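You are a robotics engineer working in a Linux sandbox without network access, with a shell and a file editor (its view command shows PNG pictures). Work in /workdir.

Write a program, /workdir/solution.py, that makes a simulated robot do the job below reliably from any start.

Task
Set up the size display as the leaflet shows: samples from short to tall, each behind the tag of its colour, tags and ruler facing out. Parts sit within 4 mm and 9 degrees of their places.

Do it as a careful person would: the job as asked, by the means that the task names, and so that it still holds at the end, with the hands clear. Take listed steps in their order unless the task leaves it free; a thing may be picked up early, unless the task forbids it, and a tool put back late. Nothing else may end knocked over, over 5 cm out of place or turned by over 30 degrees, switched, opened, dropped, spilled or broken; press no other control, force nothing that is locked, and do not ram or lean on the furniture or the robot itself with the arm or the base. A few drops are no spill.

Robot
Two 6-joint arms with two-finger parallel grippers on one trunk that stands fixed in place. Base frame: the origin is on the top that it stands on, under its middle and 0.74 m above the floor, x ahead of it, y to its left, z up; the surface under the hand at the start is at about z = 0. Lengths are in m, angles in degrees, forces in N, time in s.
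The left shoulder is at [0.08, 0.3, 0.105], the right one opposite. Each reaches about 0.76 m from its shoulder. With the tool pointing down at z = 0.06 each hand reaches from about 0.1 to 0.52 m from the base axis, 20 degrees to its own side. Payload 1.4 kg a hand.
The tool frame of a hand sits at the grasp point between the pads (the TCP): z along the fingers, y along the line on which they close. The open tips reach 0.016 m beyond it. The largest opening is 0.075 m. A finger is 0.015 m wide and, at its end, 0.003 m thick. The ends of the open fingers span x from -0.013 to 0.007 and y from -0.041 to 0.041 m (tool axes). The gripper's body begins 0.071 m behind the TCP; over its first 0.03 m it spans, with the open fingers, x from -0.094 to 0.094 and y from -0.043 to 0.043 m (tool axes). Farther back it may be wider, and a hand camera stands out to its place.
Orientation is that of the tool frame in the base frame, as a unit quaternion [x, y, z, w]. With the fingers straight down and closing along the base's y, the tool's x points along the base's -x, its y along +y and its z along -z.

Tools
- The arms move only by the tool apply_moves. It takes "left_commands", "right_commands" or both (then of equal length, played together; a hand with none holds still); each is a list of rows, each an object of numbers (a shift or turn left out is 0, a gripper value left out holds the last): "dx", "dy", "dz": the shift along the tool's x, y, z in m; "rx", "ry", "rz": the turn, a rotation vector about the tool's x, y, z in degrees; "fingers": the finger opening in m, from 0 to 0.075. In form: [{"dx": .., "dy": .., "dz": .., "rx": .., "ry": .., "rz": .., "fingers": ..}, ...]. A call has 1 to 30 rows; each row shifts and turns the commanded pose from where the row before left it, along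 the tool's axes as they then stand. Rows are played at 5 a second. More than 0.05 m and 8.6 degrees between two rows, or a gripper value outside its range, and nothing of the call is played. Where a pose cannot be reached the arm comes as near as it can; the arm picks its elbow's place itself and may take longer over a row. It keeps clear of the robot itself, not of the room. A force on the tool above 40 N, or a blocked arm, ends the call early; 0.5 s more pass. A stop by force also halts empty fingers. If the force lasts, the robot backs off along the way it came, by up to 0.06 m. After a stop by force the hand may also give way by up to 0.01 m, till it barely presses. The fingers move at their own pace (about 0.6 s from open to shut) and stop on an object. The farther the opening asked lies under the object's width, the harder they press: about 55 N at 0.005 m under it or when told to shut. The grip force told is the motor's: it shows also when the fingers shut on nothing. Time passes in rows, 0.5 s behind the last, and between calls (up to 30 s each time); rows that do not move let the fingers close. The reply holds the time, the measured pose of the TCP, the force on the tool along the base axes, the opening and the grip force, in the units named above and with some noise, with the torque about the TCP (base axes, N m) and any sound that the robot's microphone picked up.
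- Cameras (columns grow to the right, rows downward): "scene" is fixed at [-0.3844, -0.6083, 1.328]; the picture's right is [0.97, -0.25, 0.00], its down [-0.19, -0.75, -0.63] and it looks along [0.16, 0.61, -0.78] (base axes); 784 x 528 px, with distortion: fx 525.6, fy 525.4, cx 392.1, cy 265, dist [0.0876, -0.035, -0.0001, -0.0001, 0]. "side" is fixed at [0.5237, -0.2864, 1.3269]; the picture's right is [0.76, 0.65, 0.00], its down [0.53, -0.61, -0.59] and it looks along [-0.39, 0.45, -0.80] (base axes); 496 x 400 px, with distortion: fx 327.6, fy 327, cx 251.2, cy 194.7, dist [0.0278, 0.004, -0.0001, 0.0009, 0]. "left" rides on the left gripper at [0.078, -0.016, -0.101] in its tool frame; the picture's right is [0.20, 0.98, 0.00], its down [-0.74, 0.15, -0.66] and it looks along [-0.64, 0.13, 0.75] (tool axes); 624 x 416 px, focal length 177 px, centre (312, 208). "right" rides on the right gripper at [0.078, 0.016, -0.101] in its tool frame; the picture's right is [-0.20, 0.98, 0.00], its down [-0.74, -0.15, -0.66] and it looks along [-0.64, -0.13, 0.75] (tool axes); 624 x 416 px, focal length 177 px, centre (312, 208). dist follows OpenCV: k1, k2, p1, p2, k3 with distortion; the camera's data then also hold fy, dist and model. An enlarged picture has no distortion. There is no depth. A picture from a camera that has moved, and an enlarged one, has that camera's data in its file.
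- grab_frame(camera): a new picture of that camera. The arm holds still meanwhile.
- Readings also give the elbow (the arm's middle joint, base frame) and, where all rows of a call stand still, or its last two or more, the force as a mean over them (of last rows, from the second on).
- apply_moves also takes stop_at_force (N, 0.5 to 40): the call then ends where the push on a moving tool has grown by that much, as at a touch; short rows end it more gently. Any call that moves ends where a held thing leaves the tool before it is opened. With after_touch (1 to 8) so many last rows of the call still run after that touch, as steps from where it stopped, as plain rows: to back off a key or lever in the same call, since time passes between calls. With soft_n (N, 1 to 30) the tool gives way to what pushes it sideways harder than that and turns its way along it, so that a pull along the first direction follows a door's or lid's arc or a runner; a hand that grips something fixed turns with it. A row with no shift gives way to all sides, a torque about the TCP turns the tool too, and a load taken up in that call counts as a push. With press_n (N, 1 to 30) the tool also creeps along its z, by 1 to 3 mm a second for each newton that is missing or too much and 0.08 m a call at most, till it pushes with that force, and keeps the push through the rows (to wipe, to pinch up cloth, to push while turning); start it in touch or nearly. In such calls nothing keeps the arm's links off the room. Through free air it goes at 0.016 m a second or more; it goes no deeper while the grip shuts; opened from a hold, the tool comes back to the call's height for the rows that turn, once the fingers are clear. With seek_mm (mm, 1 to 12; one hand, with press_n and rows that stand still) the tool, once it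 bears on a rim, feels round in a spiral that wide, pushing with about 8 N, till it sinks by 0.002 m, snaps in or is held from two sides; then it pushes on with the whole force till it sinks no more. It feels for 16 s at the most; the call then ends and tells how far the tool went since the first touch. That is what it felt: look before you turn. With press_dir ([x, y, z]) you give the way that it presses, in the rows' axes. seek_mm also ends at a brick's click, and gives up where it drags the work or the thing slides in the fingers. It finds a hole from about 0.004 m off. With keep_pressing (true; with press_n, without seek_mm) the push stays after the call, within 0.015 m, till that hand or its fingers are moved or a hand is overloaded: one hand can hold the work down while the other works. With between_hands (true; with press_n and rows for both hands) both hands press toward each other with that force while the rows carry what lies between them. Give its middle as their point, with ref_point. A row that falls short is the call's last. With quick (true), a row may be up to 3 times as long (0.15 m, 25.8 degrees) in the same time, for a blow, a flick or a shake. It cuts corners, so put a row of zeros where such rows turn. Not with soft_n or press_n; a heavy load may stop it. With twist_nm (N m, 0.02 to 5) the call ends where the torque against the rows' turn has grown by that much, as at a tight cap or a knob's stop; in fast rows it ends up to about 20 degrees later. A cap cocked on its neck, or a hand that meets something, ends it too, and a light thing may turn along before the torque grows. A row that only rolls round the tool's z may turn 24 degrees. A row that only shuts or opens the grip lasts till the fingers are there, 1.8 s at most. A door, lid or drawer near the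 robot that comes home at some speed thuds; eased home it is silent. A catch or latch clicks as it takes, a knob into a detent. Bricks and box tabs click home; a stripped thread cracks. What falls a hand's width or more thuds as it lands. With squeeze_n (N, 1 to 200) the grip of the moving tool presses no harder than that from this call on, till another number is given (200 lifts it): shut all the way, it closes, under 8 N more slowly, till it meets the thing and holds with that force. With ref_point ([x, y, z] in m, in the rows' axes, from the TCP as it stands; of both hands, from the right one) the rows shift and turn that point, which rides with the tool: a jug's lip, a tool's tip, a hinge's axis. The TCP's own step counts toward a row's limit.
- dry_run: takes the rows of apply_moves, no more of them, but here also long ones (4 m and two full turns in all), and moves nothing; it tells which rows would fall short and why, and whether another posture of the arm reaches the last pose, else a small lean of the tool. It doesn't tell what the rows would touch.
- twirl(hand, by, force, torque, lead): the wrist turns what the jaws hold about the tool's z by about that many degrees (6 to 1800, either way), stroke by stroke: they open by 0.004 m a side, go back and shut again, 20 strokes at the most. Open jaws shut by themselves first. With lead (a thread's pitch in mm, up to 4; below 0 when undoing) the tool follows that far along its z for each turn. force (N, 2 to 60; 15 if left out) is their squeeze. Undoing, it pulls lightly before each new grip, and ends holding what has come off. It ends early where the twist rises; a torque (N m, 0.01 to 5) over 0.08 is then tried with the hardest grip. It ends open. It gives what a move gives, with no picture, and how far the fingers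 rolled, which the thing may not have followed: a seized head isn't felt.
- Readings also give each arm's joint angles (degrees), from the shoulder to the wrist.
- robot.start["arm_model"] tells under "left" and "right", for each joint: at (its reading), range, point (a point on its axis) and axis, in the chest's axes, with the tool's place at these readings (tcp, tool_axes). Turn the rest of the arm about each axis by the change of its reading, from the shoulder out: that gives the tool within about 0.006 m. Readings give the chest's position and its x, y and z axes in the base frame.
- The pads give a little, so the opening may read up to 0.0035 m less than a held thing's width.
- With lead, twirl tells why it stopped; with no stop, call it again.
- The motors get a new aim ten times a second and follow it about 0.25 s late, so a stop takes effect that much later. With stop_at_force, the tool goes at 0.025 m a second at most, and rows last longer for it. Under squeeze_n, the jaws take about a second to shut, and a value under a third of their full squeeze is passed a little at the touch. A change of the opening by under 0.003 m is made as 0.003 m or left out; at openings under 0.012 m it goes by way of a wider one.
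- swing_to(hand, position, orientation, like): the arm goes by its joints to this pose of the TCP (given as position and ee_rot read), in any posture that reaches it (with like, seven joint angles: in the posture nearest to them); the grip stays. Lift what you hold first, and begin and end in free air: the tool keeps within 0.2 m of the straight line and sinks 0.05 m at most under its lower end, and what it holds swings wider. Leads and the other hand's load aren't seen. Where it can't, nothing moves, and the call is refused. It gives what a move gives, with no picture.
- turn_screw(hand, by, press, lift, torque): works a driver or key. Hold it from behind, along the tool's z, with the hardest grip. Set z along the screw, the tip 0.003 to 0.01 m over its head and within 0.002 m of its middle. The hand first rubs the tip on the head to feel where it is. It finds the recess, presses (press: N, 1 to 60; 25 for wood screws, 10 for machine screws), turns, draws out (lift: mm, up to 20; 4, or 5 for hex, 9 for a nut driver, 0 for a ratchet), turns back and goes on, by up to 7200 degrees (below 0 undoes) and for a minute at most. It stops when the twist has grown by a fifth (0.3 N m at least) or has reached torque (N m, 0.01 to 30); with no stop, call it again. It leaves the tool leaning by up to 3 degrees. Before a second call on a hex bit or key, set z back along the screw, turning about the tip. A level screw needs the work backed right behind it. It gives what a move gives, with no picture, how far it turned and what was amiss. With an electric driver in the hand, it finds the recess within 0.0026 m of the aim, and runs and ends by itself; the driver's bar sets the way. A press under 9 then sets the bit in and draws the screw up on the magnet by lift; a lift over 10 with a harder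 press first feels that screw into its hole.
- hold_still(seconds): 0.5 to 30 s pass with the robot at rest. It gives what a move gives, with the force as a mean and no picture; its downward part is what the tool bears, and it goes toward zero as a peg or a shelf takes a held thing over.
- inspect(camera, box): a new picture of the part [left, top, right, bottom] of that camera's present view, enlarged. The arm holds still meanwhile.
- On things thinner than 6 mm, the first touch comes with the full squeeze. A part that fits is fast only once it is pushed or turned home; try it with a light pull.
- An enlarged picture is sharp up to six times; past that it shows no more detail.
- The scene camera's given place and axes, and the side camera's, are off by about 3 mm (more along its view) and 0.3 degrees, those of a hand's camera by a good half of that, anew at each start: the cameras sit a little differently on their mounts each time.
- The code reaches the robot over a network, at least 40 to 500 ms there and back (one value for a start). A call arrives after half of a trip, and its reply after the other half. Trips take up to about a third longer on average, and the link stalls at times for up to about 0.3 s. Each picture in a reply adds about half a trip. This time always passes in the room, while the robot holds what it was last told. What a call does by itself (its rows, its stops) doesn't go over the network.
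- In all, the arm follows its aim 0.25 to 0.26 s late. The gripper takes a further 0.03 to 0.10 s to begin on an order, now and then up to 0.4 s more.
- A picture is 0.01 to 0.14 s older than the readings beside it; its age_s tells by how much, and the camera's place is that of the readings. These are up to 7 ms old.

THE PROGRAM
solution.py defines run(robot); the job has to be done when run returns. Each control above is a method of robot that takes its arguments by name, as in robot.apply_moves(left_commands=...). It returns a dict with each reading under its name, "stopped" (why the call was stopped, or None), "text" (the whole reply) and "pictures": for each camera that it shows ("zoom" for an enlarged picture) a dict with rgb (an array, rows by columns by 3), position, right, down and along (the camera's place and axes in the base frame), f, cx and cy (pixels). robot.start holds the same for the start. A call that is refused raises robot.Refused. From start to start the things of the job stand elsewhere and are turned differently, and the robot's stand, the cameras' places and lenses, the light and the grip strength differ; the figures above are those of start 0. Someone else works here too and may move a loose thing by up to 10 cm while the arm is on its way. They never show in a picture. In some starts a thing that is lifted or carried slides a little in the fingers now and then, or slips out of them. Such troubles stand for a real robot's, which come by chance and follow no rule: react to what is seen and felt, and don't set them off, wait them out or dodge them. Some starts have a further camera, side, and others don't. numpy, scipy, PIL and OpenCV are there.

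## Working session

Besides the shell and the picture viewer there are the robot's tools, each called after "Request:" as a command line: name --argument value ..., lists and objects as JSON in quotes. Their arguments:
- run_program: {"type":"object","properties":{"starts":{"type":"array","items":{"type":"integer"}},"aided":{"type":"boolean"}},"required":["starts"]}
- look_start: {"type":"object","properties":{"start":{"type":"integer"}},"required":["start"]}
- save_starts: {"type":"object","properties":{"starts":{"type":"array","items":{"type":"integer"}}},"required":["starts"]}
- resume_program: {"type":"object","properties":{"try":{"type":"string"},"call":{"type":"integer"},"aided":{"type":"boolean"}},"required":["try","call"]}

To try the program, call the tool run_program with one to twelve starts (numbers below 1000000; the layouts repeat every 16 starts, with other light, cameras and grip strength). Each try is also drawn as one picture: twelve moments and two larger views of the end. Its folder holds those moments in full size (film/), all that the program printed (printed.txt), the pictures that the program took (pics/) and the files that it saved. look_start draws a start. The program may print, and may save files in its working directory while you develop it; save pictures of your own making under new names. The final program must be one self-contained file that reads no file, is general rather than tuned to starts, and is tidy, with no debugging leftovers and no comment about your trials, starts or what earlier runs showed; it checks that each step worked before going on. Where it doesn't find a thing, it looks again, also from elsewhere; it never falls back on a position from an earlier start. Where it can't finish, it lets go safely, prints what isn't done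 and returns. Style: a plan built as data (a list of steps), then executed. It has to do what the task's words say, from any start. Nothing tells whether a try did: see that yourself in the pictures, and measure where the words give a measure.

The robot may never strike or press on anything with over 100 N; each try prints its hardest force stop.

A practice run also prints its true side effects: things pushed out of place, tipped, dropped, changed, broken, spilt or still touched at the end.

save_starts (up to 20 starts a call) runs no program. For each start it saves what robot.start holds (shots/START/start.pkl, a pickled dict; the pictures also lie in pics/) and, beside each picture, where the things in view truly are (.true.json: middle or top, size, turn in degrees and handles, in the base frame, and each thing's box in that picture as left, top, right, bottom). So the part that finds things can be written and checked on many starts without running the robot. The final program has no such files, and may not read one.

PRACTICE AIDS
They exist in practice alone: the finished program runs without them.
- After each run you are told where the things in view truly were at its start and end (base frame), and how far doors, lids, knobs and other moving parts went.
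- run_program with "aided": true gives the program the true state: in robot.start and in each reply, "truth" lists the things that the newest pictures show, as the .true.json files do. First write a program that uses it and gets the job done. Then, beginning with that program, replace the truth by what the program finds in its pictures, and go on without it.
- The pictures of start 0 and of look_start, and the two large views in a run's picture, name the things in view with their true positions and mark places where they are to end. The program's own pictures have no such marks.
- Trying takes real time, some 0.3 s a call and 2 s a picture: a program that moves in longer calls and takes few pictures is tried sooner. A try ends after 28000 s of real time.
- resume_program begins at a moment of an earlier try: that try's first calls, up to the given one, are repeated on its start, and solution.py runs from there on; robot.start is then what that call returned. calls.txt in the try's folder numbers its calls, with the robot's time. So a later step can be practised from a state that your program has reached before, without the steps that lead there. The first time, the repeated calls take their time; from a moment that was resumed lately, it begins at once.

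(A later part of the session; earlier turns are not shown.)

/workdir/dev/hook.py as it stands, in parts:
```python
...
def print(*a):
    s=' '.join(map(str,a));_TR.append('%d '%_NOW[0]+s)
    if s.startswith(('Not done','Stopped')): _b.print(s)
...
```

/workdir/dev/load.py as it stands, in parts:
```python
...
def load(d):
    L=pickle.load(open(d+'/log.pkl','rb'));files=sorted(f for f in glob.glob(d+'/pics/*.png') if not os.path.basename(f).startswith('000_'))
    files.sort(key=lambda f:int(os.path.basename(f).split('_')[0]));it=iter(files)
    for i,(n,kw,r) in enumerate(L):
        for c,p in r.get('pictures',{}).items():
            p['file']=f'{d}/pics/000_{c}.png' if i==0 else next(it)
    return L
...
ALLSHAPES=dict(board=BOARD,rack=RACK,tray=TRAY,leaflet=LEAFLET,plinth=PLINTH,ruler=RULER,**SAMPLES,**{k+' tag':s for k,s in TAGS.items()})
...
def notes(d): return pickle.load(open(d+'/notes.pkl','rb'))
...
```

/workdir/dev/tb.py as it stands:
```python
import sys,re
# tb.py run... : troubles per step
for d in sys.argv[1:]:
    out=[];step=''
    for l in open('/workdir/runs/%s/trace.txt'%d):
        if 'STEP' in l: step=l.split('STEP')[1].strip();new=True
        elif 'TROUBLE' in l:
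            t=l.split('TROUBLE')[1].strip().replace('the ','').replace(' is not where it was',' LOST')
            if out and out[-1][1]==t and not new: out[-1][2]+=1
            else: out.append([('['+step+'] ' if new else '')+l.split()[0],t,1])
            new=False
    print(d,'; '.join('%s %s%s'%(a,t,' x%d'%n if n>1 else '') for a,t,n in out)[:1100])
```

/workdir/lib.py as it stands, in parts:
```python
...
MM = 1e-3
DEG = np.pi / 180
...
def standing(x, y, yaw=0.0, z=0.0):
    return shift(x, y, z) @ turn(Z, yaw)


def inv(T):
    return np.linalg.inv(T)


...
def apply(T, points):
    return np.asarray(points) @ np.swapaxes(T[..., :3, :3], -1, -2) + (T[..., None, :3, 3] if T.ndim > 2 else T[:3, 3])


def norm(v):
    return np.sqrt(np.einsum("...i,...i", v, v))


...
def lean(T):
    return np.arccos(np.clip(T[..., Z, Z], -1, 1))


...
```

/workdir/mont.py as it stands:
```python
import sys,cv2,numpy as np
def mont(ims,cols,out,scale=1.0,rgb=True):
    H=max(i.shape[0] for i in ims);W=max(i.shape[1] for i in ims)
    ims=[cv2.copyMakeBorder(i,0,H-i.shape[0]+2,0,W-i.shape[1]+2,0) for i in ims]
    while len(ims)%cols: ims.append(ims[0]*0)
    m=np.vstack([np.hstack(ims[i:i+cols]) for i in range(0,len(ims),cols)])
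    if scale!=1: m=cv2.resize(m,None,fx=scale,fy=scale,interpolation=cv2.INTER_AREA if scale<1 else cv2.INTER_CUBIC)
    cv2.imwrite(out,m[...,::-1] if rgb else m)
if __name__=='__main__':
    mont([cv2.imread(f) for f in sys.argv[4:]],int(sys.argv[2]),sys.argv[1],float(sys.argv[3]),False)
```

Request:
run_program --starts '[168,169,172,173,160]' --aided true

```text
start 168: the program ran to its end; ended at 1896 s after 1130 calls; force stops 0; side effects: none; picture: runs/029_start168/film.png
truly, at the start (base frame, m): display board middle [0.458, 0.353, 0.014], turned 87.0 degrees; short ruler middle [0.236, 0.507, 0.087], turned -87.0 degrees; plinth middle [0.418, 0.603, 0.014], turned 145.0 degrees; key light middle [0.119, 0.183, 0.027], turned 114.0 degrees; size tag middle [0.245, 0.298, 0.032], turned -87.0 degrees; plinth middle [0.204, 0.577, 0.014], turned 21.0 degrees; pill capsule middle [0.503, 0.044, 0.034], turned -57.0 degrees; size tag middle [0.237, 0.457, 0.032], turned -87.0 degrees; plinth middle [0.129, 0.409, 0.014], turned -72.0 degrees; match case middle [0.32, 0.38, 0.042], turned 100.0 degrees; size tag middle [0.247, 0.245, 0.032], turned -87.0 degrees; plinth middle [0.283, 0.671, 0.014], turned 145.0 degrees; monocular middle [0.185, 0.141, 0.05], turned -122.0 degrees; size tag middle [0.24, 0.404, 0.032], turned -87.0 degrees; plinth middle [0.378, 0.801, 0.014], turned -116.0 degrees; penlight middle [0.352, 0.145, 0.066], turned -92.0 degrees
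truly, at the end (base frame, m): display board middle [0.458, 0.353, 0.014], turned 87.0 degrees; short ruler middle [0.427, 0.22, 0.09], turned 87.0 degrees; plinth middle [0.432, 0.27, 0.034], turned 87.0 degrees; key light middle [0.432, 0.27, 0.057], turned 95.0 degrees; size tag middle [0.472, 0.281, 0.03], turned 87.0 degrees; plinth middle [0.444, 0.482, 0.034], turned 87.0 degrees; pill capsule middle [0.435, 0.323, 0.064], turned -90.0 degrees; size tag middle [0.495, 0.312, 0.042], turned 88.0 degrees; plinth middle [0.438, 0.376, 0.034], turned -93.0 degrees; match case middle [0.438, 0.376, 0.072], turned 7.0 degrees; size tag middle [0.502, 0.365, 0.048], turned 87.0 degrees; plinth middle [0.435, 0.323, 0.034], turned 177.0 degrees; monocular middle [0.442, 0.428, 0.08], turned -125.0 degrees; size tag middle [0.542, 0.424, 0.018], turned 90.0 degrees; plinth middle [0.442, 0.428, 0.034], turned -93.0 degrees; penlight middle [0.444, 0.482, 0.091], turned -50.0 degrees
Not done: key light's tag, as it is out of reach.
troubles 7

start 169: the program ran to its end; ended at 1604 s after 906 calls; force stops 0; side effects: none; picture: runs/029_start169/film.png
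truly, at the start (base frame, m): display board middle [0.4, 0.33, 0.014], turned -90.0 degrees; short ruler middle [0.271, 0.538, 0.087], turned -85.0 degrees; plinth middle [0.483, 0.555, 0.014], turned 19.0 degrees; key light middle [0.483, 0.003, 0.027], turned 6.0 degrees; size tag middle [0.289, 0.33, 0.032], turned -85.0 degrees; plinth middle [0.365, 0.654, 0.014], turned -171.0 degrees; pill capsule middle [0.313, -0.032, 0.034], turned 72.0 degrees; size tag middle [0.274, 0.488, 0.032], turned -85.0 degrees; plinth middle [0.41, 0.561, 0.014], turned -94.0 degrees; match case middle [0.465, 0.084, 0.042], turned -130.0 degrees; size tag middle [0.294, 0.277, 0.032], turned -85.0 degrees; plinth middle [0.188, 0.614, 0.014], turned -133.0 degrees; monocular middle [0.493, 0.263, 0.05], turned 32.0 degrees; size tag middle [0.279, 0.436, 0.032], turned -85.0 degrees; plinth middle [0.2, 0.321, 0.014], turned 125.0 degrees; penlight middle [0.318, 0.106, 0.066], turned -80.0 degrees
truly, at the end (base frame, m): display board middle [0.4, 0.33, 0.014], turned -90.0 degrees; short ruler middle [0.418, 0.465, 0.091], turned -90.0 degrees; plinth middle [0.419, 0.255, 0.034], turned -90.0 degrees; key light middle [0.419, 0.414, 0.057], turned 97.0 degrees; size tag middle [0.36, 0.415, 0.036], turned -90.0 degrees; plinth middle [0.419, 0.362, 0.034], turned -90.0 degrees; pill capsule middle [0.419, 0.362, 0.064], turned 71.0 degrees; size tag middle [0.361, 0.362, 0.036], turned -90.0 degrees; plinth middle [0.419, 0.204, 0.034], turned 90.0 degrees; match case middle [0.419, 0.309, 0.072], turned -131.0 degrees; size tag middle [0.36, 0.308, 0.036], turned -91.0 degrees; plinth middle [0.419, 0.414, 0.034], turned 180.0 degrees; monocular middle [0.419,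 0.256, 0.08], turned -15.0 degrees; size tag middle [0.36, 0.256, 0.036], turned -90.0 degrees; plinth middle [0.419, 0.309, 0.034], turned -90.0 degrees; penlight middle [0.419, 0.204, 0.091], turned -66.0 degrees
troubles 2

start 172: the program ran to its end; ended at 1517 s after 1039 calls; force stops 0; side effects: none; picture: runs/029_start172/film.png
truly, at the start (base frame, m): display board middle [0.33, 0.052, 0.014], turned -83.0 degrees; short ruler middle [0.209, 0.182, 0.087], turned -90.0 degrees; plinth middle [0.458, 0.277, 0.014], turned -162.0 degrees; key light middle [0.496, -0.254, 0.027], turned 88.0 degrees; size tag middle [0.207, -0.027, 0.032], turned -90.0 degrees; plinth middle [0.318, 0.31, 0.014], turned -147.0 degrees; pill capsule middle [0.142, -0.065, 0.034], turned 112.0 degrees; size tag middle [0.207, 0.132, 0.032], turned -90.0 degrees; plinth middle [0.091, 0.067, 0.014], turned 64.0 degrees; match case middle [0.087, -0.055, 0.042], turned -2.0 degrees; size tag middle [0.207, -0.08, 0.032], turned -90.0 degrees; plinth middle [0.156, 0.294, 0.014], turned 72.0 degrees; monocular middle [0.173, -0.207, 0.05], turned 13.0 degrees; size tag middle [0.207, 0.079, 0.032], turned -90.0 degrees; plinth middle [0.282, 0.415, 0.014], turned 13.0 degrees; penlight middle [0.305, -0.195, 0.066], turned -90.0 degrees
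truly, at the end (base frame, m): display board middle [0.33, 0.052, 0.014], turned -83.0 degrees; short ruler middle [0.333, 0.188, 0.091], turned -83.0 degrees; plinth middle [0.358, -0.02, 0.034], turned -173.0 degrees; key light middle [0.338, 0.139, 0.057], turned 79.0 degrees; size tag middle [0.279, 0.131, 0.036], turned -83.0 degrees; plinth middle [0.338, 0.139, 0.034], turned -83.0 degrees; pill capsule middle [0.344, 0.087, 0.064], turned 27.0 degrees; size tag middle [0.286, 0.078, 0.036], turned -83.0 degrees; plinth middle [0.352, 0.033, 0.034], turned 97.0 degrees; match case middle [0.351, 0.032, 0.072], turned -41.0 degrees; size tag middle [0.293, 0.026, 0.036], turned -83.0 degrees; plinth middle [0.365, -0.072, 0.034], turned -173.0 degrees; monocular middle [0.359, -0.02, 0.08], turned -147.0 degrees; size tag middle [0.299, -0.026, 0.036], turned -82.0 degrees; plinth middle [0.345, 0.087, 0.034], turned -173.0 degrees; penlight middle [0.365, -0.073, 0.091], turned -39.0 degrees
troubles 3

start 173: the program ran to its end; ended at 3209 s after 1961 calls; force stops 0; side effects: none; picture: runs/029_start173/film.png
truly, at the start (base frame, m): display board middle [0.411, 0.255, 0.014], turned -92.0 degrees; short ruler middle [0.257, 0.415, 0.087], turned -90.0 degrees; plinth middle [0.387, 0.541, 0.014], turned 50.0 degrees; key light middle [0.272, -0.066, 0.027], turned -146.0 degrees; size tag middle [0.255, 0.206, 0.032], turned -90.0 degrees; plinth middle [0.4, 0.458, 0.014], turned 146.0 degrees; pill capsule middle [0.315, 0.295, 0.034], turned 74.0 degrees; size tag middle [0.255, 0.365, 0.032], turned -90.0 degrees; plinth middle [0.186, 0.394, 0.014], turned -20.0 degrees; match case middle [0.191, 0.177, 0.042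], turned 142.0 degrees; size tag middle [0.255, 0.153, 0.032], turned -90.0 degrees; plinth middle [0.333, 0.628, 0.014], turned 71.0 degrees; monocular middle [0.28, 0.087, 0.05], turned 76.0 degrees; size tag middle [0.255, 0.312, 0.032], turned -90.0 degrees; plinth middle [0.212, 0.507, 0.014], turned 20.0 degrees; penlight middle [0.355, 0.055, 0.066], turned -90.0 degrees
truly, at the end (base frame, m): display board middle [0.411, 0.255, 0.014], turned -92.0 degrees; short ruler middle [0.435, 0.39, 0.091], turned -92.0 degrees; plinth middle [0.43, 0.234, 0.034], turned -2.0 degrees; key light middle [0.432, 0.34, 0.057], turned -132.0 degrees; size tag middle [0.373, 0.341, 0.036], turned -93.0 degrees; plinth middle [0.428, 0.181, 0.034], turned -2.0 degrees; pill capsule middle [0.431, 0.287, 0.064], turned 13.0 degrees; size tag middle [0.373, 0.288, 0.036], turned -92.0 degrees; plinth middle [0.427, 0.127, 0.034], turned -92.0 degrees; match case middle [0.429, 0.234, 0.072], turned 95.0 degrees; size tag middle [0.371, 0.235, 0.036], turned -92.0 degrees; plinth middle [0.433, 0.34, 0.034], turned 88.0 degrees; monocular middle [0.428, 0.181, 0.08], turned 135.0 degrees; size tag middle [0.369, 0.183, 0.036], turned -92.0 degrees; plinth middle [0.432, 0.286, 0.034], turned -92.0 degrees; penlight middle [0.426, 0.127, 0.091], turned -121.0 degrees
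troubles 51

start 160: the program ran to its end; ended at 20643 s after 12823 calls; force stops 0; side effects: new clip was pushed out of place; picture: runs/029_start160/film.png
truly, at the start (base frame, m): display board middle [0.307, 0.172, 0.014], turned -88.0 degrees; short ruler middle [0.207, 0.309, 0.087], turned -90.0 degrees; plinth middle [0.12, 0.539, 0.014], turned -10.0 degrees; key light middle [0.228, -0.188, 0.027], turned 173.0 degrees; size tag middle [0.207, 0.1, 0.032], turned -90.0 degrees; plinth middle [0.123, 0.42, 0.014], turned 108.0 degrees; pill capsule middle [0.407, 0.087, 0.034], turned 175.0 degrees; size tag middle [0.206, 0.259, 0.032], turned -90.0 degrees; plinth middle [0.382, 0.455, 0.014], turned 6.0 degrees; match case middle [0.144, -0.083, 0.042], turned 52.0 degrees; size tag middle [0.207, 0.047, 0.032], turned -90.0 degrees; plinth middle [0.42, 0.171, 0.014], turned -148.0 degrees; monocular middle [0.096, 0.068, 0.05], turned -26.0 degrees; size tag middle [0.206, 0.206, 0.032], turned -90.0 degrees; plinth middle [0.222, 0.436, 0.014], turned -36.0 degrees; penlight middle [0.321, -0.04, 0.066], turned -91.0 degrees
truly, at the end (base frame, m): display board middle [0.082, 0.485, 0.014], turned -44.0 degrees; short ruler middle [0.26, 0.328, 0.002], turned 96.0 degrees; plinth middle [0.458, 0.22, 0.014], turned 80.0 degrees; key light middle [0.105, 0.556, 0.012], turned -130.0 degrees; size tag middle [0.171, 0.162, 0.032], turned -78.0 degrees; plinth middle [0.259, 0.422, 0.018], turned 141.0 degrees; pill capsule middle [0.215, 0.526, 0.012], turned -107.0 degrees; plinth middle [0.165, 0.517, 0.018], turned -94.0 degrees; match case middle [0.26, 0.485, 0.013], turned 98.0 degrees; size tag middle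 [0.274, 0.083, 0.002], turned 141.0 degrees; plinth middle [0.234, 0.45, 0.018], turned 109.0 degrees; monocular middle [0.289, 0.46, 0.015], turned -82.0 degrees; size tag middle [0.181, 0.111, 0.032], turned -78.0 degrees; plinth middle [0.198, 0.471, 0.018], turned -45.0 degrees; penlight middle [0.31, 0.387, 0.015], turned -120.0 degrees; size tag middle [0.157, 0.578, 0.002], turned 68.0 degrees
Not done: plinth 1, as the left hand did not get to its place.
Not done: plinth 2, as the left hand did not get to its place.
Not done: plinth 3, as the left hand did not get to its place.
Not done: plinth 4, as the left hand did not get to its place.
Not done: plinth 5, as the left hand did not get to its place.
Not done: key light, as plinth 1 is not in place.
Not done: pill capsule, as plinth 2 is not in place.
Not done: match case, as plinth 3 is not in place.
Not done: monocular, as plinth 4 is not in place.
Not done: penlight, as plinth 5 is not in place.
Not done: ruler, as it was not found.
Not done: key light's tag, as the display board is not where it was.
Not done: pill capsule's tag, as it is out of reach.
Not done: match case's tag, as it was not found.
Not done: monocular's tag, as the display board is not where it was.
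Not done: penlight's tag, as the left hand did not get to its place.
troubles 313
```

```bash
cd /workdir; sed -i "s/if 'STEP' in l: step=l.split('STEP')/if 'Placing:' in l: step=l.split('Placing:')/; s/elif 'TROUBLE' in l/elif 'Recovering, as' in l/; s/l.split('TROUBLE')/l.split('Recovering, as')/" dev/tb.py; python3 dev/tb.py 029_start160 029_start168 029_start169 029_start172 029_start173; du -sh runs/029*; df -h . | tail -1
```

```text
029_start160 [ruler.] 687 ruler did not go in. x5; 911 key light LOST.; 1020 display board LOST.; 1112 left arm stopped short (stopped in row 11 (left hand): held thing left tool; commanded pose is now measured one).; 1178 ruler LOST.; [ruler.] 1236 plinth LOST. x2; 1444 pill capsule LOST.; 1545 plinth LOST.; 1650 ruler LOST. x2; 1765 left hand did not get to its place. x6; [key light's tag.] 1867 match case LOST.; 1981 penlight LOST.; 2086 plinth LOST.; 2185 monocular LOST.; 2271 plinth LOST.; 2390 tag rack LOST.; 2426 display board LOST. x6; [pill capsule's tag.] 2670 display board LOST. x3; 2775 pill capsule's tag did not go in.; [match case's tag.] 2841 display board LOST. x9; 3178 tag rack LOST.; [monocular's tag.] 3578 display board LOST. x12; [penlight's tag.] 4101 display board LOST. x6; 4342 penlight's tag LOST.; 4387 left hand did not get to its place. x4; [key light's tag.] 4463 display board LOST. x12; 4943 key light's tag did not go in.; [monocular's tag.] 5249 display board LOST. x3; 5365 monocular's tag missed its seat.; 5416 display board LOST. x9; [penlight's tag.] 5781 left hand
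029_start168 [plinth 2.] 271 plinth did not go in.; [plinth 5.] 415 plinth did not go in.; [ruler.] 675 ruler did not go in. x2; [key light's tag.] 784 key light's tag LOST. x2; [monocular's tag.] 1046 monocular's tag did not go in.
029_start169 [penlight's tag.] 846 penlight's tag did not go in. x2
029_start172 [ruler.] 745 ruler did not go in. x2; [penlight's tag.] 994 penlight's tag did not go in.
029_start173 [monocular's tag.] 832 left hand did not get to its place.; 868 monocular's tag missed its seat. x4; 1021 left hand did not get to its place.; 1023 there is no room to set monocular's tag in. x6; 1098 monocular's tag did not go in.; [penlight's tag.] 1176 left hand did not get to its place.; 1206 penlight's tag missed its seat.; 1239 penlight's tag did not go in.; 1268 penlight's tag missed its seat.; 1270 there is no room to set penlight's tag in. x9; 1326 penlight's tag LOST.; 1404 penlight's tag missed its seat. x4; 1517 left hand did not get to its place. x3; 1695 penlight's tag missed its seat. x2; 1746 left hand did not get to its place.; 1803 there is no room to set penlight's tag in. x12; [penlight's tag.] 1879 left hand did not get to its place. x2
976M	runs/029_start160
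96M	runs/029_start168
76M	runs/029_start169
88M	runs/029_start172
163M	runs/029_start173
/dev/vda        252G   10G   72G  13% /
```

View /workdir/runs/029_start160/film.png

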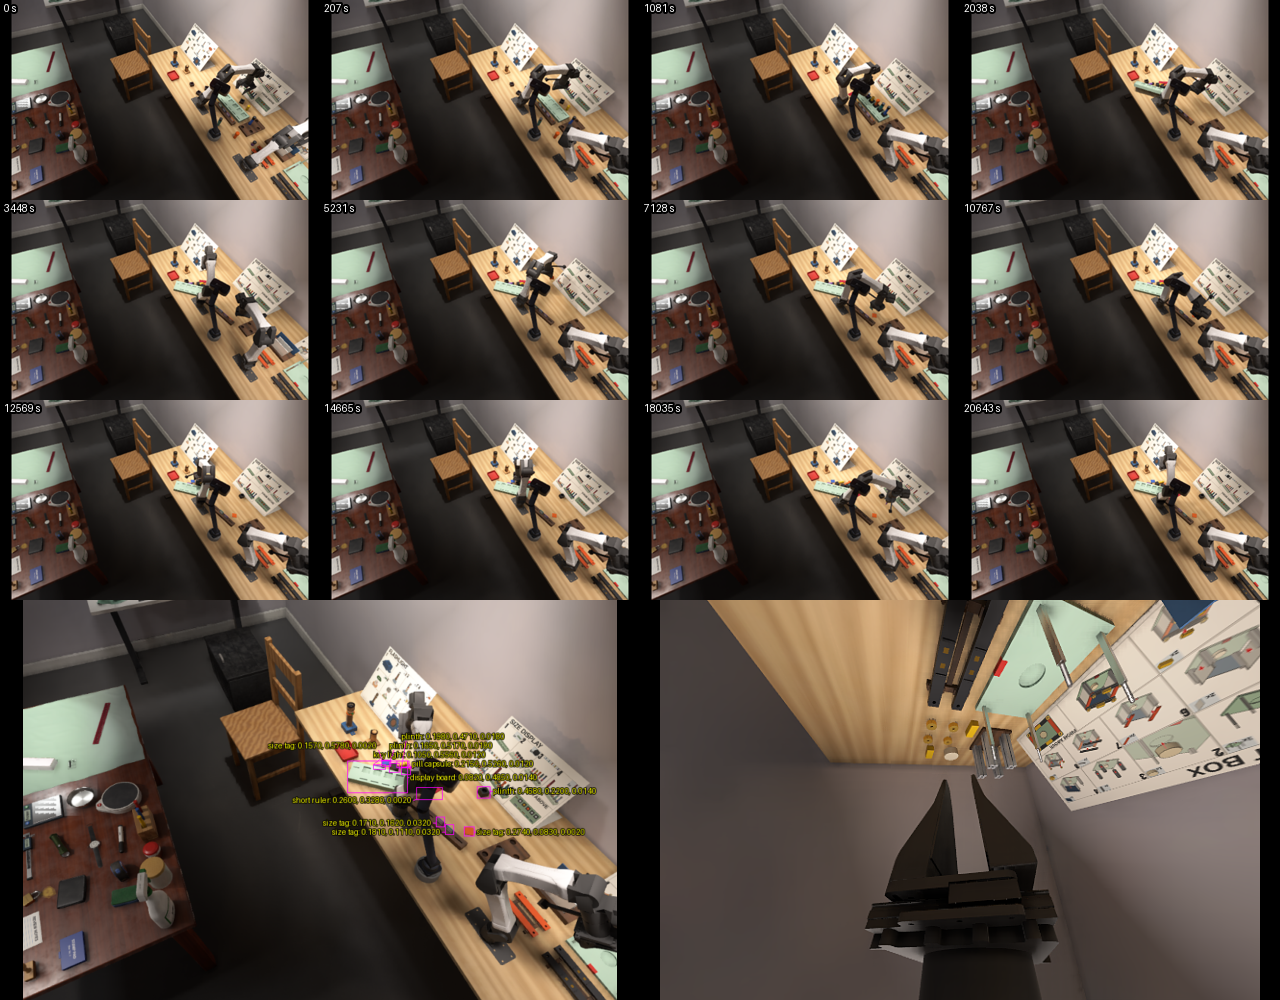

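```bash
cd /workdir/dev; export OMP_NUM_THREADS=1; cat > t_err.py <<'E'
from load import *
np.set_printoptions(precision=1,suppress=True,linewidth=170)
for d in sys.argv[1:]:
    d='/workdir/runs/029_start'+d
    L=pickle.load(open(d+'/log.pkl','rb'));N=notes(d);print(d)
    for n in N:
        if n['call']>1300: break
        if n['tag'] not in('@sight','@measure_grip','@insert') :
            if n['tag'][0]!='@': print(n['call'],n['tag'][:50])
            continue
        if not n['part'] or n['part'][0].split()[-1] not in('tag','ruler'): continue
        k=n['call']
        while not L[k][2].get('truth'): k-=1
        T=L[k][2]['truth'];tb=[t for t in T if t['name']=='display board']
        if n['tag']=='@measure_grip' and any(m['call']==n['call'] and m['tag']=='@sight' for m in N): continue
        if not tb: continue
        B=standing(*tb[0]['centre'][:2],tb[0]['yaw']*DEG)
        nm,P=n['part'][:2];sh=ALLSHAPES[nm];est=inv(n['board'])@P;c=apply(est,sh.middle)
        cand=[t for t in T if t['name']==('short ruler' if nm=='ruler' else 'size tag')]
        if not cand: continue
        t=min(cand,key=lambda t:norm(apply(inv(B),np.array(t['centre']))-c));tc=apply(inv(B),np.array(t['centre']))
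        if norm(tc-c)>.03: continue
        print(n['call'],k-n['call'],n['tag'],nm,'est-true',(c-tc)/MM,'tilt',round(lean(est)/DEG),t['tilt'],'foot',round((apply(est,sh.corners)[:,2].min()-t['foot_top_z'][0])/MM,1),'boardz',round(n['board'][2,3]/MM,1),'tilt',round(lean(n['board'])/DEG,1))
E
python3 t_err.py 160 168 | cut -c1-150
```

```text
/workdir/runs/029_start160
258 choose
668 0 @measure_grip ruler est-true [0.2 0.1 0.6] tilt 0 1 foot 1.1 boardz -0.3 tilt 0.4
673 0 @sight ruler est-true [ 1.2 -1.1 -1.8] tilt 13 14 foot -1.3 boardz 0.5 tilt 0.3
676 0 @sight ruler est-true [ 1.6 -1.  -8.1] tilt 13 13 foot -7.6 boardz 0.0 tilt 0.3
687 0 @insert ruler est-true [ 2.2 -1.2 -9.4] tilt 2 1 foot -9.2 boardz 0.0 tilt 0.3
687 the ruler did not go in
694 0 @sight ruler est-true [  2.2   0.2 -11.1] tilt 13 14 foot -10.7 boardz 0.1 tilt 0.2
696 0 @sight ruler est-true [  1.6  -1.  -11.2] tilt 13 14 foot -10.8 boardz 0.2 tilt 0.2
709 0 @insert ruler est-true [  1.8  -0.6 -11.4] tilt 3 3 foot -11.5 boardz 0.2 tilt 0.2
709 the ruler did not go in
716 0 @sight ruler est-true [ 2.8 -1.  -9.9] tilt 13 14 foot -10.4 boardz 0.5 tilt 0.2
719 0 @sight ruler est-true [  2.9  -1.3 -10.6] tilt 13 14 foot -11.2 boardz 1.0 tilt 0.3
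727 0 @insert ruler est-true [  1.6  -1.3 -13.4] tilt 3 3 foot -13.5 boardz 1.0 tilt 0.3
727 the ruler did not go in
734 0 @sight ruler est-true [ -2.4  -0.5 -11. ] tilt 13 13 foot -10.6 boardz 1.0 tilt 0.3
736 0 @sight ruler est-true [ -2.4  -0.9 -10.9] tilt 13 13 foot -10.4 boardz 1.0 tilt 0.3
745 0 @insert ruler est-true [ -0.6  -1.  -11.1] tilt 1 2 foot -10.8 boardz 1.0 tilt 0.3
745 the ruler did not go in
798 0 @measure_grip ruler est-true [-1.  -1.9  1.5] tilt 90 91 foot 1.5 boardz 1.0 tilt 0.3
805 0 @sight ruler est-true [ 0.4 -0.9 -1.1] tilt 13 13 foot -1.7 boardz 1.0 tilt 0.3
807 0 @sight ruler est-true [ 0.8 -0.8 -2. ] tilt 13 13 foot -1.5 boardz 1.0 tilt 0.3
815 0 @insert ruler est-true [ 1.3 -1.7 -7.2] tilt 2 3 foot -6.8 boardz 1.0 tilt 0.3
815 the ruler did not go in
822 0 @sight ruler est-true [-0.3 -0.1 -4.6] tilt 13 13 foot -4.2 boardz 1.0 tilt 0.3
825 0 @sight ruler est-true [ 0.6 -0.5 -2.1] tilt 13 13 foot -2.6 boardz 1.0 tilt 0.3
835 0 @insert ruler est-true [-0.  -3.1 -6.6] tilt 1 1 foot -6.1 boardz 1.0 tilt 0.3
875 0 @measure_grip ruler est-true [1.4 0.7 1.3] tilt 180 2 foot 1.8 boardz 1.0 tilt 0.3
911 the key light is not where it was
1020 the display board is not where it was
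1046 0 @sight ruler est-true [-0.2  2.3 -1.6] tilt 13 167 foot -1.1 boardz 0.3 tilt 0.2
1048 0 @sight ruler est-true [-0.7  1.9 -1.3] tilt 13 167 foot -0.8 boardz -0.2 tilt 0.3
1057 0 @insert ruler est-true [ 0.6  0.6 -3. ] tilt 1 180 foot -2.6 boardz -0.2 tilt 0.3
1103 0 @measure_grip ruler est-true [-0.7  3.6 -4.8] tilt 176 178 foot -4.3 boardz -0.2 tilt 0.3
1112 the left arm stopped short (stopped in row 11 (lef
1178 the ruler is not where it was
1236 the plinth is not where it was
/workdir/runs/029_start168
201 choose
271 the plinth did not go in
415 the plinth did not go in
655 0 @measure_grip ruler est-true [9.1 2.1 0.9] tilt 0 0 foot 1.3 boardz -1.3 tilt 0.5
662 0 @sight ruler est-true [-12.   -4.1  -4.9] tilt 13 14 foot -5.5 boardz 0.2 tilt 0.5
665 0 @sight ruler est-true [-12.   -4.7  -5.1] tilt 13 14 foot -4.6 boardz 1.3 tilt 0.6
675 0 @insert ruler est-true [-11.3  -4.6  -4.3] tilt 2 3 foot -4.2 boardz 1.3 tilt 0.6
675 the ruler did not go in
682 0 @sight ruler est-true [-12.1  -3.9  -5.2] tilt 13 14 foot -4.7 boardz 0.3 tilt 0.6
685 0 @sight ruler est-true [ -4.2  -3.9 -10.7] tilt 12 14 foot -11.4 boardz 0.3 tilt 0.6
698 0 @insert ruler est-true [ -4.7  -3.8 -11.1] tilt 1 1 foot -10.9 boardz 0.3 tilt 0.6
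698 the ruler did not go in
705 0 @sight ruler est-true [ -4.7  -3.9 -11.8] tilt 13 15 foot -12.3 boardz 0.3 tilt 0.6
708 0 @sight ruler est-true [ -5.3  -4.2 -11.5] tilt 13 14 foot -11.1 boardz 0.0 tilt 0.6
719 0 @insert ruler est-true [ -7.3  -3.2 -10.1] tilt 1 1 foot -9.9 boardz 0.0 tilt 0.6
743 0 @measure_grip key light tag est-true [ 0.2 -0.6  1.9] tilt 1 0 foot 1.8 boardz -0.1 tilt 0.6
750 0 @sight key light tag est-true [  3.   -1.  -10.3] tilt 13 13 foot -10.8 boardz 1.0 tilt 0.6
752 0 @sight key light tag est-true [  3.8  -0.7 -11.6] tilt 13 13 foot -11.2 boardz 1.0 tilt 0.6
764 0 @insert key light tag est-true [  5.8   0.2 -10.5] tilt 1 1 foot -10.5 boardz 1.0 tilt 0.6
784 the key light's tag is not where it was
827 0 @measure_grip key light tag est-true [ -0.9  -1.1 -17.8] tilt 2 0 foot -18.3 boardz 4.5 tilt 0.6
832 0 @sight key light tag est-true [ -8.6  -2.8 -12.7] tilt 12 11 foot -13.1 boardz 0.3 tilt 0.5
835 0 @sight key light tag est-true [ -8.1  -3.  -11.8] tilt 12 12 foot -12.2 boardz -0.7 tilt 0.7
843 0 @insert key light tag est-true [ -8.   -2.2 -14.8] tilt 1 2 foot -14.1 boardz -0.7 tilt 0.7
882 the key light's tag is not where it was
915 choose
930 0 @measure_grip pill capsule tag est-true [-2.6 -0.3  2.1] tilt 1 0 foot 2.1 boardz 0.1 tilt 0.6
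937 0 @sight pill capsule tag est-true [-5.2 -2.3 -8. ] tilt 12 13 foot -8.4 boardz -0.6 tilt 0.6
939 0 @sight pill capsule tag est-true [-5.8 -1.8 -8.4] tilt 13 14 foot -8.8 boardz -0.9 tilt 0.8
955 0 @insert pill capsule tag est-true [ -4.9  -1.6 -10.9] tilt 1 1 foot -11.3 boardz -0.9 tilt 0.8
977 0 @measure_grip match case tag est-true [-3.4 -2.1  2.7] tilt 2 1 foot 2.4 boardz -0.4 tilt 0.9
984 0 @sight match case tag est-true [  9.3   0.1 -11.8] tilt 12 13 foot -12.0 boardz 0.7 tilt 0.9
986 0 @sight match case tag est-true [  8.9   0.3 -12.8] tilt 13 14 foot -13.4 boardz 0.7 tilt 0.6
999 0 @insert match case tag est-true [ 11.2   1.7 -11.2] tilt 1 1 foot -11.5 boardz 0.7 tilt 0.6
1026 0 @measure_grip monocular tag est-true [ 1.2  1.9 -8.9] tilt 2 0 foot -9.4 boardz -0.0 tilt 0.3
1033 0 @sight monocular tag est-true [ -1.4  -1.1 -12.9] tilt 13 12 foot -13.5 boardz 0.4 tilt 0.3
1036 0 @sight monocular tag est-true [ -1.3  -1.1 -12.3] tilt 13 11 foot -12.8 boardz 0.7 tilt 0.2
1046 0 @insert monocular tag est-true [ -4.4  -0.6 -12.2] tilt 2 3 foot -11.7 boardz 0.7 tilt 0.2
1046 the monocular's tag did not go in
1053 0 @sight monocular tag est-true [ -1.4  -1.2 -12.4] tilt 13 12 foot -12.0 boardz -0.1 tilt 0.1
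1056 0 @sight monocular tag est-true [ -1.7  -1.9 -12.5] tilt 13 11 foot -12.9 boardz 0.2 tilt 0.2
1066 0 @insert monocular tag est-true [ -3.3  -0.7 -11.7] tilt 1 1 foot -11.8 boardz 0.2 tilt 0.2
1115 choose
1127 choose
1127 choose
```

```bash
cd /workdir; awk '$1>=650 && $1<=1030' runs/029_start160/trace.txt | cut -c1-150 | grep -v 'dip \|wall\|glimpses' | head -110
```

```text
651    see display board 0.86 70 [ 1.3 -1.1 -1.4  0.1  0.1 -0.1] 0
651    see penlight 0.88 72 [-1.6 -0.4  0.4  0.3  0.9 -0. ] 0
651 Placing: ruler.
651   take ruler [205.  307.5   3.7] left 2.01 8 28 True
657    see tag rack 0.91 189 [-0.7  0.6  0.2  0.2  0.   0.1] 0
658    see tag rack 0.93 191 [ 0.   0.1  0.   0.  -0.  -0. ] 0
664    land [ 1.1 -0.   0.4  0.1  0.4  0. ]
665    width 27.0 28.0
668    held 0.92 35 [-0.5 -0.2  0.5  0.2  0.1 -0. ] True 0.92
668   entry 0.05 [-14.   0.   0.] [  0. -13.   0.] in tool [-0. -1. -0.]
672    see display board 0.85 249 [-1.4  1.4  0.7 -0.  -0.  -0.1] 0
673    held 1.0 38 [-0.7 -0.2  0.8  0.1  0.2  0. ] True 1.0
673    see display board 0.75 135 [-0.1 -0.2  0.1 -0.   0.2  0. ] 0
676    held 0.88 35 [ 0.1 -0.1  7.8  0.1  0.1  0. ] False 0.61
676    see display board 0.75 129 [-0.2  0.2 -0.5  0.   0.   0.1] 0
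680      over [ 5.2 -0.4  1.8] [ -0.1 -13.1   0.2] [-0.  -0.6  0.5 -0.7 -0.3  0.2]
683      push [-6.8  1.7 -8. ] [ -1.2 -10.9   0.6] [ 0.1  0.4  0.3 -0.3  0.7 -0.2]
685      up   [-9.9  3.8 -7.4] [ 0.9  1.6 -0. ] [-0.4  0.1  1.2 -1.1  1.1  0.6]
687      home [-7.9  3.4 -8.5] [ 1.1  1.3 -0.1] [-0.5  2.1  3.1 -2.  -2.3  1. ]
687 Recovering, as the ruler did not go in.
689   entry 0.06 [-14.   0.   0.] [  0. -13.   0.] in tool [ 0. -1. -0.]
693    see display board 0.84 250 [-0.1  0.2  0.4 -0.  -0.   0.1] 0
694    held 0.94 45 [ 0.4  0.3  3.  -0.  -2.  -0. ] False 0.71
694    see display board 0.76 146 [-0.3  0.  -0.3 -0.   0.1  0.1] 0
696    held 0.9 44 [ 0.8  0.2  0.2 -0.  -0.1 -0. ] True 0.9
696    see display board 0.78 119 [ 1.  -0.7  0.   0.  -0.  -0.2] 0
702      over [5.  1.2 2.4] [  0.2 -13.   -0.1] [-0.1 -0.5  0.5  0.4 -0.3  0.3]
705      push [ -8.4   3.1 -10. ] [ -1.2 -10.8   0.4] [-0.1  0.1  0.3  0.   0.4 -0. ]
707      up   [-16.8   4.6 -10.2] [ 0.8  2.7 -0.1] [-0.6 -0.3  1.2 -1.1  0.1  1. ]
709      home [-14.2   4.4 -11.2] [1.3 2.6 0.1] [-0.5  0.9  2.3 -1.4 -3.7  0.9]
709 Recovering, as the ruler did not go in.
711   entry 0.09 [-14.   0.   0.] [  0. -13.   0.] in tool [-0. -1.  0.]
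715    see display board 0.83 254 [ 0.1  0.2  0.7 -0.1 -0.2  0. ] 0
716    held 0.83 40 [ 0.4  0.3 -0.5 -0.  -0.2 -0. ] True 0.83
716    see display board 0.78 147 [ 0.1  0.1 -0.3  0.   0.  -0. ] 0
719    held 0.88 43 [ 0.6  0.1  0.5 -0.2  0.7  0. ] True 0.88
719    see display board 0.79 129 [-0.3  0.8  0.4  0.1  0.   0.1] 0
720      over [4.6 0.1 1.3] [ -0.  -13.1   0.1] [ 0.2 -0.7  0.4 -0.4 -0.4 -0.5]
723      push [-11.1   2.6  -9.4] [ -1.  -10.7  -0. ] [ 0.   0.2  0.2 -0.2  0.4 -0.1]
725      up   [-16.8   3.3 -10.8] [0.5 2.7 0.1] [-0.6 -0.3  1.  -1.   0.   0.8]
727      home [-14.3   3.6 -12.2] [ 1.2  2.5 -0.1] [-0.5  1.   2.  -1.2 -3.6  1.2]
727 Recovering, as the ruler did not go in.
729   entry 0.27 [14.  0.  0.] [ 0. 13.  0.] in tool [-0.  1. -0.]
733    see tag rack 0.96 270 [ 0.3 -1.5  0.3 -0.  -0.  -0.1] 0
734    held 0.85 41 [ 0.6  0.3  0.2 -0.1 -0.4 -0. ] True 0.85
734    see tag rack 0.99 187 [ 0.   0.1 -0.2 -0.1  0.   0. ] 0
736    held 0.88 42 [ 0.3  0.3 -0.4 -0.1 -0.1 -0. ] True 0.88
736    see tag rack 1.0 171 [ 0.2  1.  -0.4  0.  -0.   0.2] 0
738      over [-4.3 -0.4  1.3] [-0.  13.   0.3] [ 0.3 -0.6 -0.4 -0.5 -0.4 -0.1]
742      push [ 3.8  0.7 -7.9] [-2.1 12.   0.1] [ 0.1 -0.   0.2  0.  -0.4  0. ]
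744      up   [  6.3   4.7 -10.4] [ 0.6 -1.1 -0.1] [ 0.5 -0.4  1.  -0.7 -0.3 -0.5]
745      home [  5.1   4.2 -10.7] [ 1.2 -0.9 -0.1] [ 0.4  0.6  3.  -2.1  1.9 -0.7]
745 Recovering, as the ruler did not go in.
783   identify ruler [0.43, 0.89, 0.92, 0.11, 0.1, 0.09, 0.09, 0.03, 0.13, 0.07, 0.1, 0.42, 0.31, 0.31, 0.27, 0.15, 0.3, 0.19, 0.22, 0.19, 0.12, 0.25]
783   take ruler [200.  363.8   3.6] left 6.17 72 28 True
788    see ruler 0.94 68 [-0.6  0.4  1.  -0.   0.2 -0. ] 0
794    land [-0.8  1.1 -0.9 -0.1 -0.4  0. ]
795    width 27.0 28.0
798    held 0.95 42 [ 0.4  0.6  1.5 -0.  -0.3 -0.1] True 0.95
798   entry 0.06 [-14.   0.   0.] [  0. -13.   0.] in tool [-0. -1.  0.]
804    see display board 0.0 0 [ 0.  0. -0. -0.  0. -0.] 0
805    held 1.0 44 [ 0.4  0.5  1.7 -0.  -0.3 -0.1] True 1.0
805    see display board 0.0 0 [ 0.  0. -0. -0.  0. -0.] 0
807    held 1.0 44 [ 0.3  0.5  1.7 -0.  -0.2 -0.2] True 1.0
807    see display board 1.0 4 [ 1.1  0.  -0.1 -0.  -0.  -0.8] 0
808      over [3.9 0.2 1.3] [  0.1 -12.8   0.2] [ 0.4 -0.1  0.6 -1.2 -0.9  0.5]
811      push [-2.4  2.1 -4.6] [ -0.7 -13.3   2.2] [ 0.1  0.3  0.3  0.3  0.8 -0.9]
813      up   [-7.7  2.2 -4.5] [0.6 1.3 1.1] [ 0.2 -0.1  1.3  2.3  0.6 -0.8]
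815      home [-3.3  8.4 -6.6] [2.4 0.3 0.8] [ 0.2  0.7  2.8  6.1 -1.5  0.9]
815 Recovering, as the ruler did not go in.
817   entry 0.06 [-14.   0.   0.] [  0. -13.   0.] in tool [-0. -1.  0.]
821    see display board 0.0 0 [ 0.  0. -0. -0.  0. -0.] 0
822    held 1.0 44 [ 0.5  0.5  1.4 -0.   0.2 -0.1] True 1.0
822    see display board 0.0 0 [ 0.  0. -0. -0.  0. -0.] 0
825    held 1.0 44 [ 0.5  0.4  1.5 -0.   0.2 -0.1] True 1.0
825    see display board 0.75 3 [ 0.8  0.  -0.1 -0.  -0.  -0.7] 0
828      over [ 4.6 -0.3  0.6] [ -0.  -12.8  -0. ] [ 0.   0.  -0.7  0.4  0.  -0.2]
831      push [-0.6 -1.2 -8.9] [ -1.7 -12.9   1.6] [ 0.4 -0.2  0.2  0.1  1.4 -1. ]
833      up   [ -1.3  -2.  -15.7] [-0.7  0.1  0.4] [-0.  -0.3  1.   1.   1.9 -1.7]
835      home [  0.7  -6.  -26.1] [-1.2 -0.1 -0.3] [-0.1  1.   1.7  3.3 -0.2 -0.1]
841    see display board 0.0 0 [ 0.  0. -0. -0.  0. -0.] 0
841    see ruler 1.0 35 [ 0.2 -1.7 -1.1  1.6  0.1  0.3] 0
861   take ruler [322.1 307.4 173.7] left 20.82 120 28 False
866    see ruler 1.0 52 [ 0.  -2.9 -0.  -0.1 -0.  -0.3] 0
871    land [11.9  0.6  2.2 -0.3  1.6  0.1]
872    width 27.0 28.0
875    held 1.0 14 [-0.1 -0.1  0.2  0.1 -0.2 -0.3] True 1.0
880    held 0.82 23 [ 1.4 -0.   0.9  0.   0.4 -0.1] True 0.82
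887    see ruler 0.95 59 [ 1.4 -0.3  1.1  0.  -0.4 -0. ] 0
887   take ruler [288.3 450.6   1.8] left 5.24 56 28 True
894    see ruler 0.99 79 [ 0.  -0.5  0.7  0.  -0.8 -0. ] 0
901    land [ 1.   0.3 -1.3  0.1  0.7 -0.1]
902    width 27.0 28.0
905    held 1.0 57 [ 0.1  0.5  0.7  0.  -0.2 -0.1] True 1.0
905   entry 0.05 [-14.   0.   0.] [  0. -13.   0.] in tool [-0. -1. -0.]
911 Recovering, as the key light is not where it was.
945   identify key light [0.47, 0.48, 0.47, 0.46, 0.46, 0.19, 0.47, 0.5, 0.19, 0.5, 0.48, 0.45, 0.18, 0.21, 0.28, 0.37, 0.21, 0.22, 0.29, 0.23, 0.43, 
950   identify key light [0.44, 0.45, 0.45, 0.44, 0.44, 0.44, 0.44, 0.45, 0.14, 0.44, 0.44, 0.42, 0.18, 0.2, 0.18, 0.22, 0.42, 0.15, 0.21, 0.27, 0.19,
962   identify key light [0.02, 0.06, 0.03, 0.05, 0.05, 0.02, 0.05, 0.06, 0.09, 0.03, 0.05, 0.06, 0.06, 0.13, 0.1, 0.14, 0.17, 0.06, 0.11, 0.06, 0.06,
966   identify key light [0.04, 0.14, 0.09, 0.13, 0.11, 0.15, 0.1, 0.16, 0.1, 0.09, 0.1, 0.05, 0.18, 0.16, 0.13, 0.12, 0.12, 0.11, 0.13, 0.11, 0.15, 0
984   identify key light [0.15, 0.52, 0.52, 0.53, 0.52, 0.52, 0.52, 0.52, 0.52, 0.51, 0.51, 0.23, 0.27, 0.25, 0.22, 0.29, 0.26, 0.24, 0.21, 0.28, 0.28
1010   identify key light [0.06, 0.06, 0.05, 0.06, 0.09, 0.07, 0.1, 0.03, 0.05, 0.05, 0.04, 0.11, 0.04, 0.03, 0.04, 0.05, 0.04, 0.06, 0.04, 0.07, 0.09
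1014   identify key light [0.06, 0.05, 0.04, 0.07, 0.05, 0.09, 0.04, 0.07, 0.07, 0.08, 0.07, 0.14, 0.22, 0.07, 0.11, 0.05, 0.11, 0.07, 0.07, 0.07, 0.0
1014   entry 0.05 [-14.   0.   0.] [  0. -13.   0.] in tool [-0. -1. -0.]
1020    see display board 0.48 11 [-6.2  0.2  0.   0.   0.   0.4] 1
1020 Recovering, as the display board is not where it was.
```

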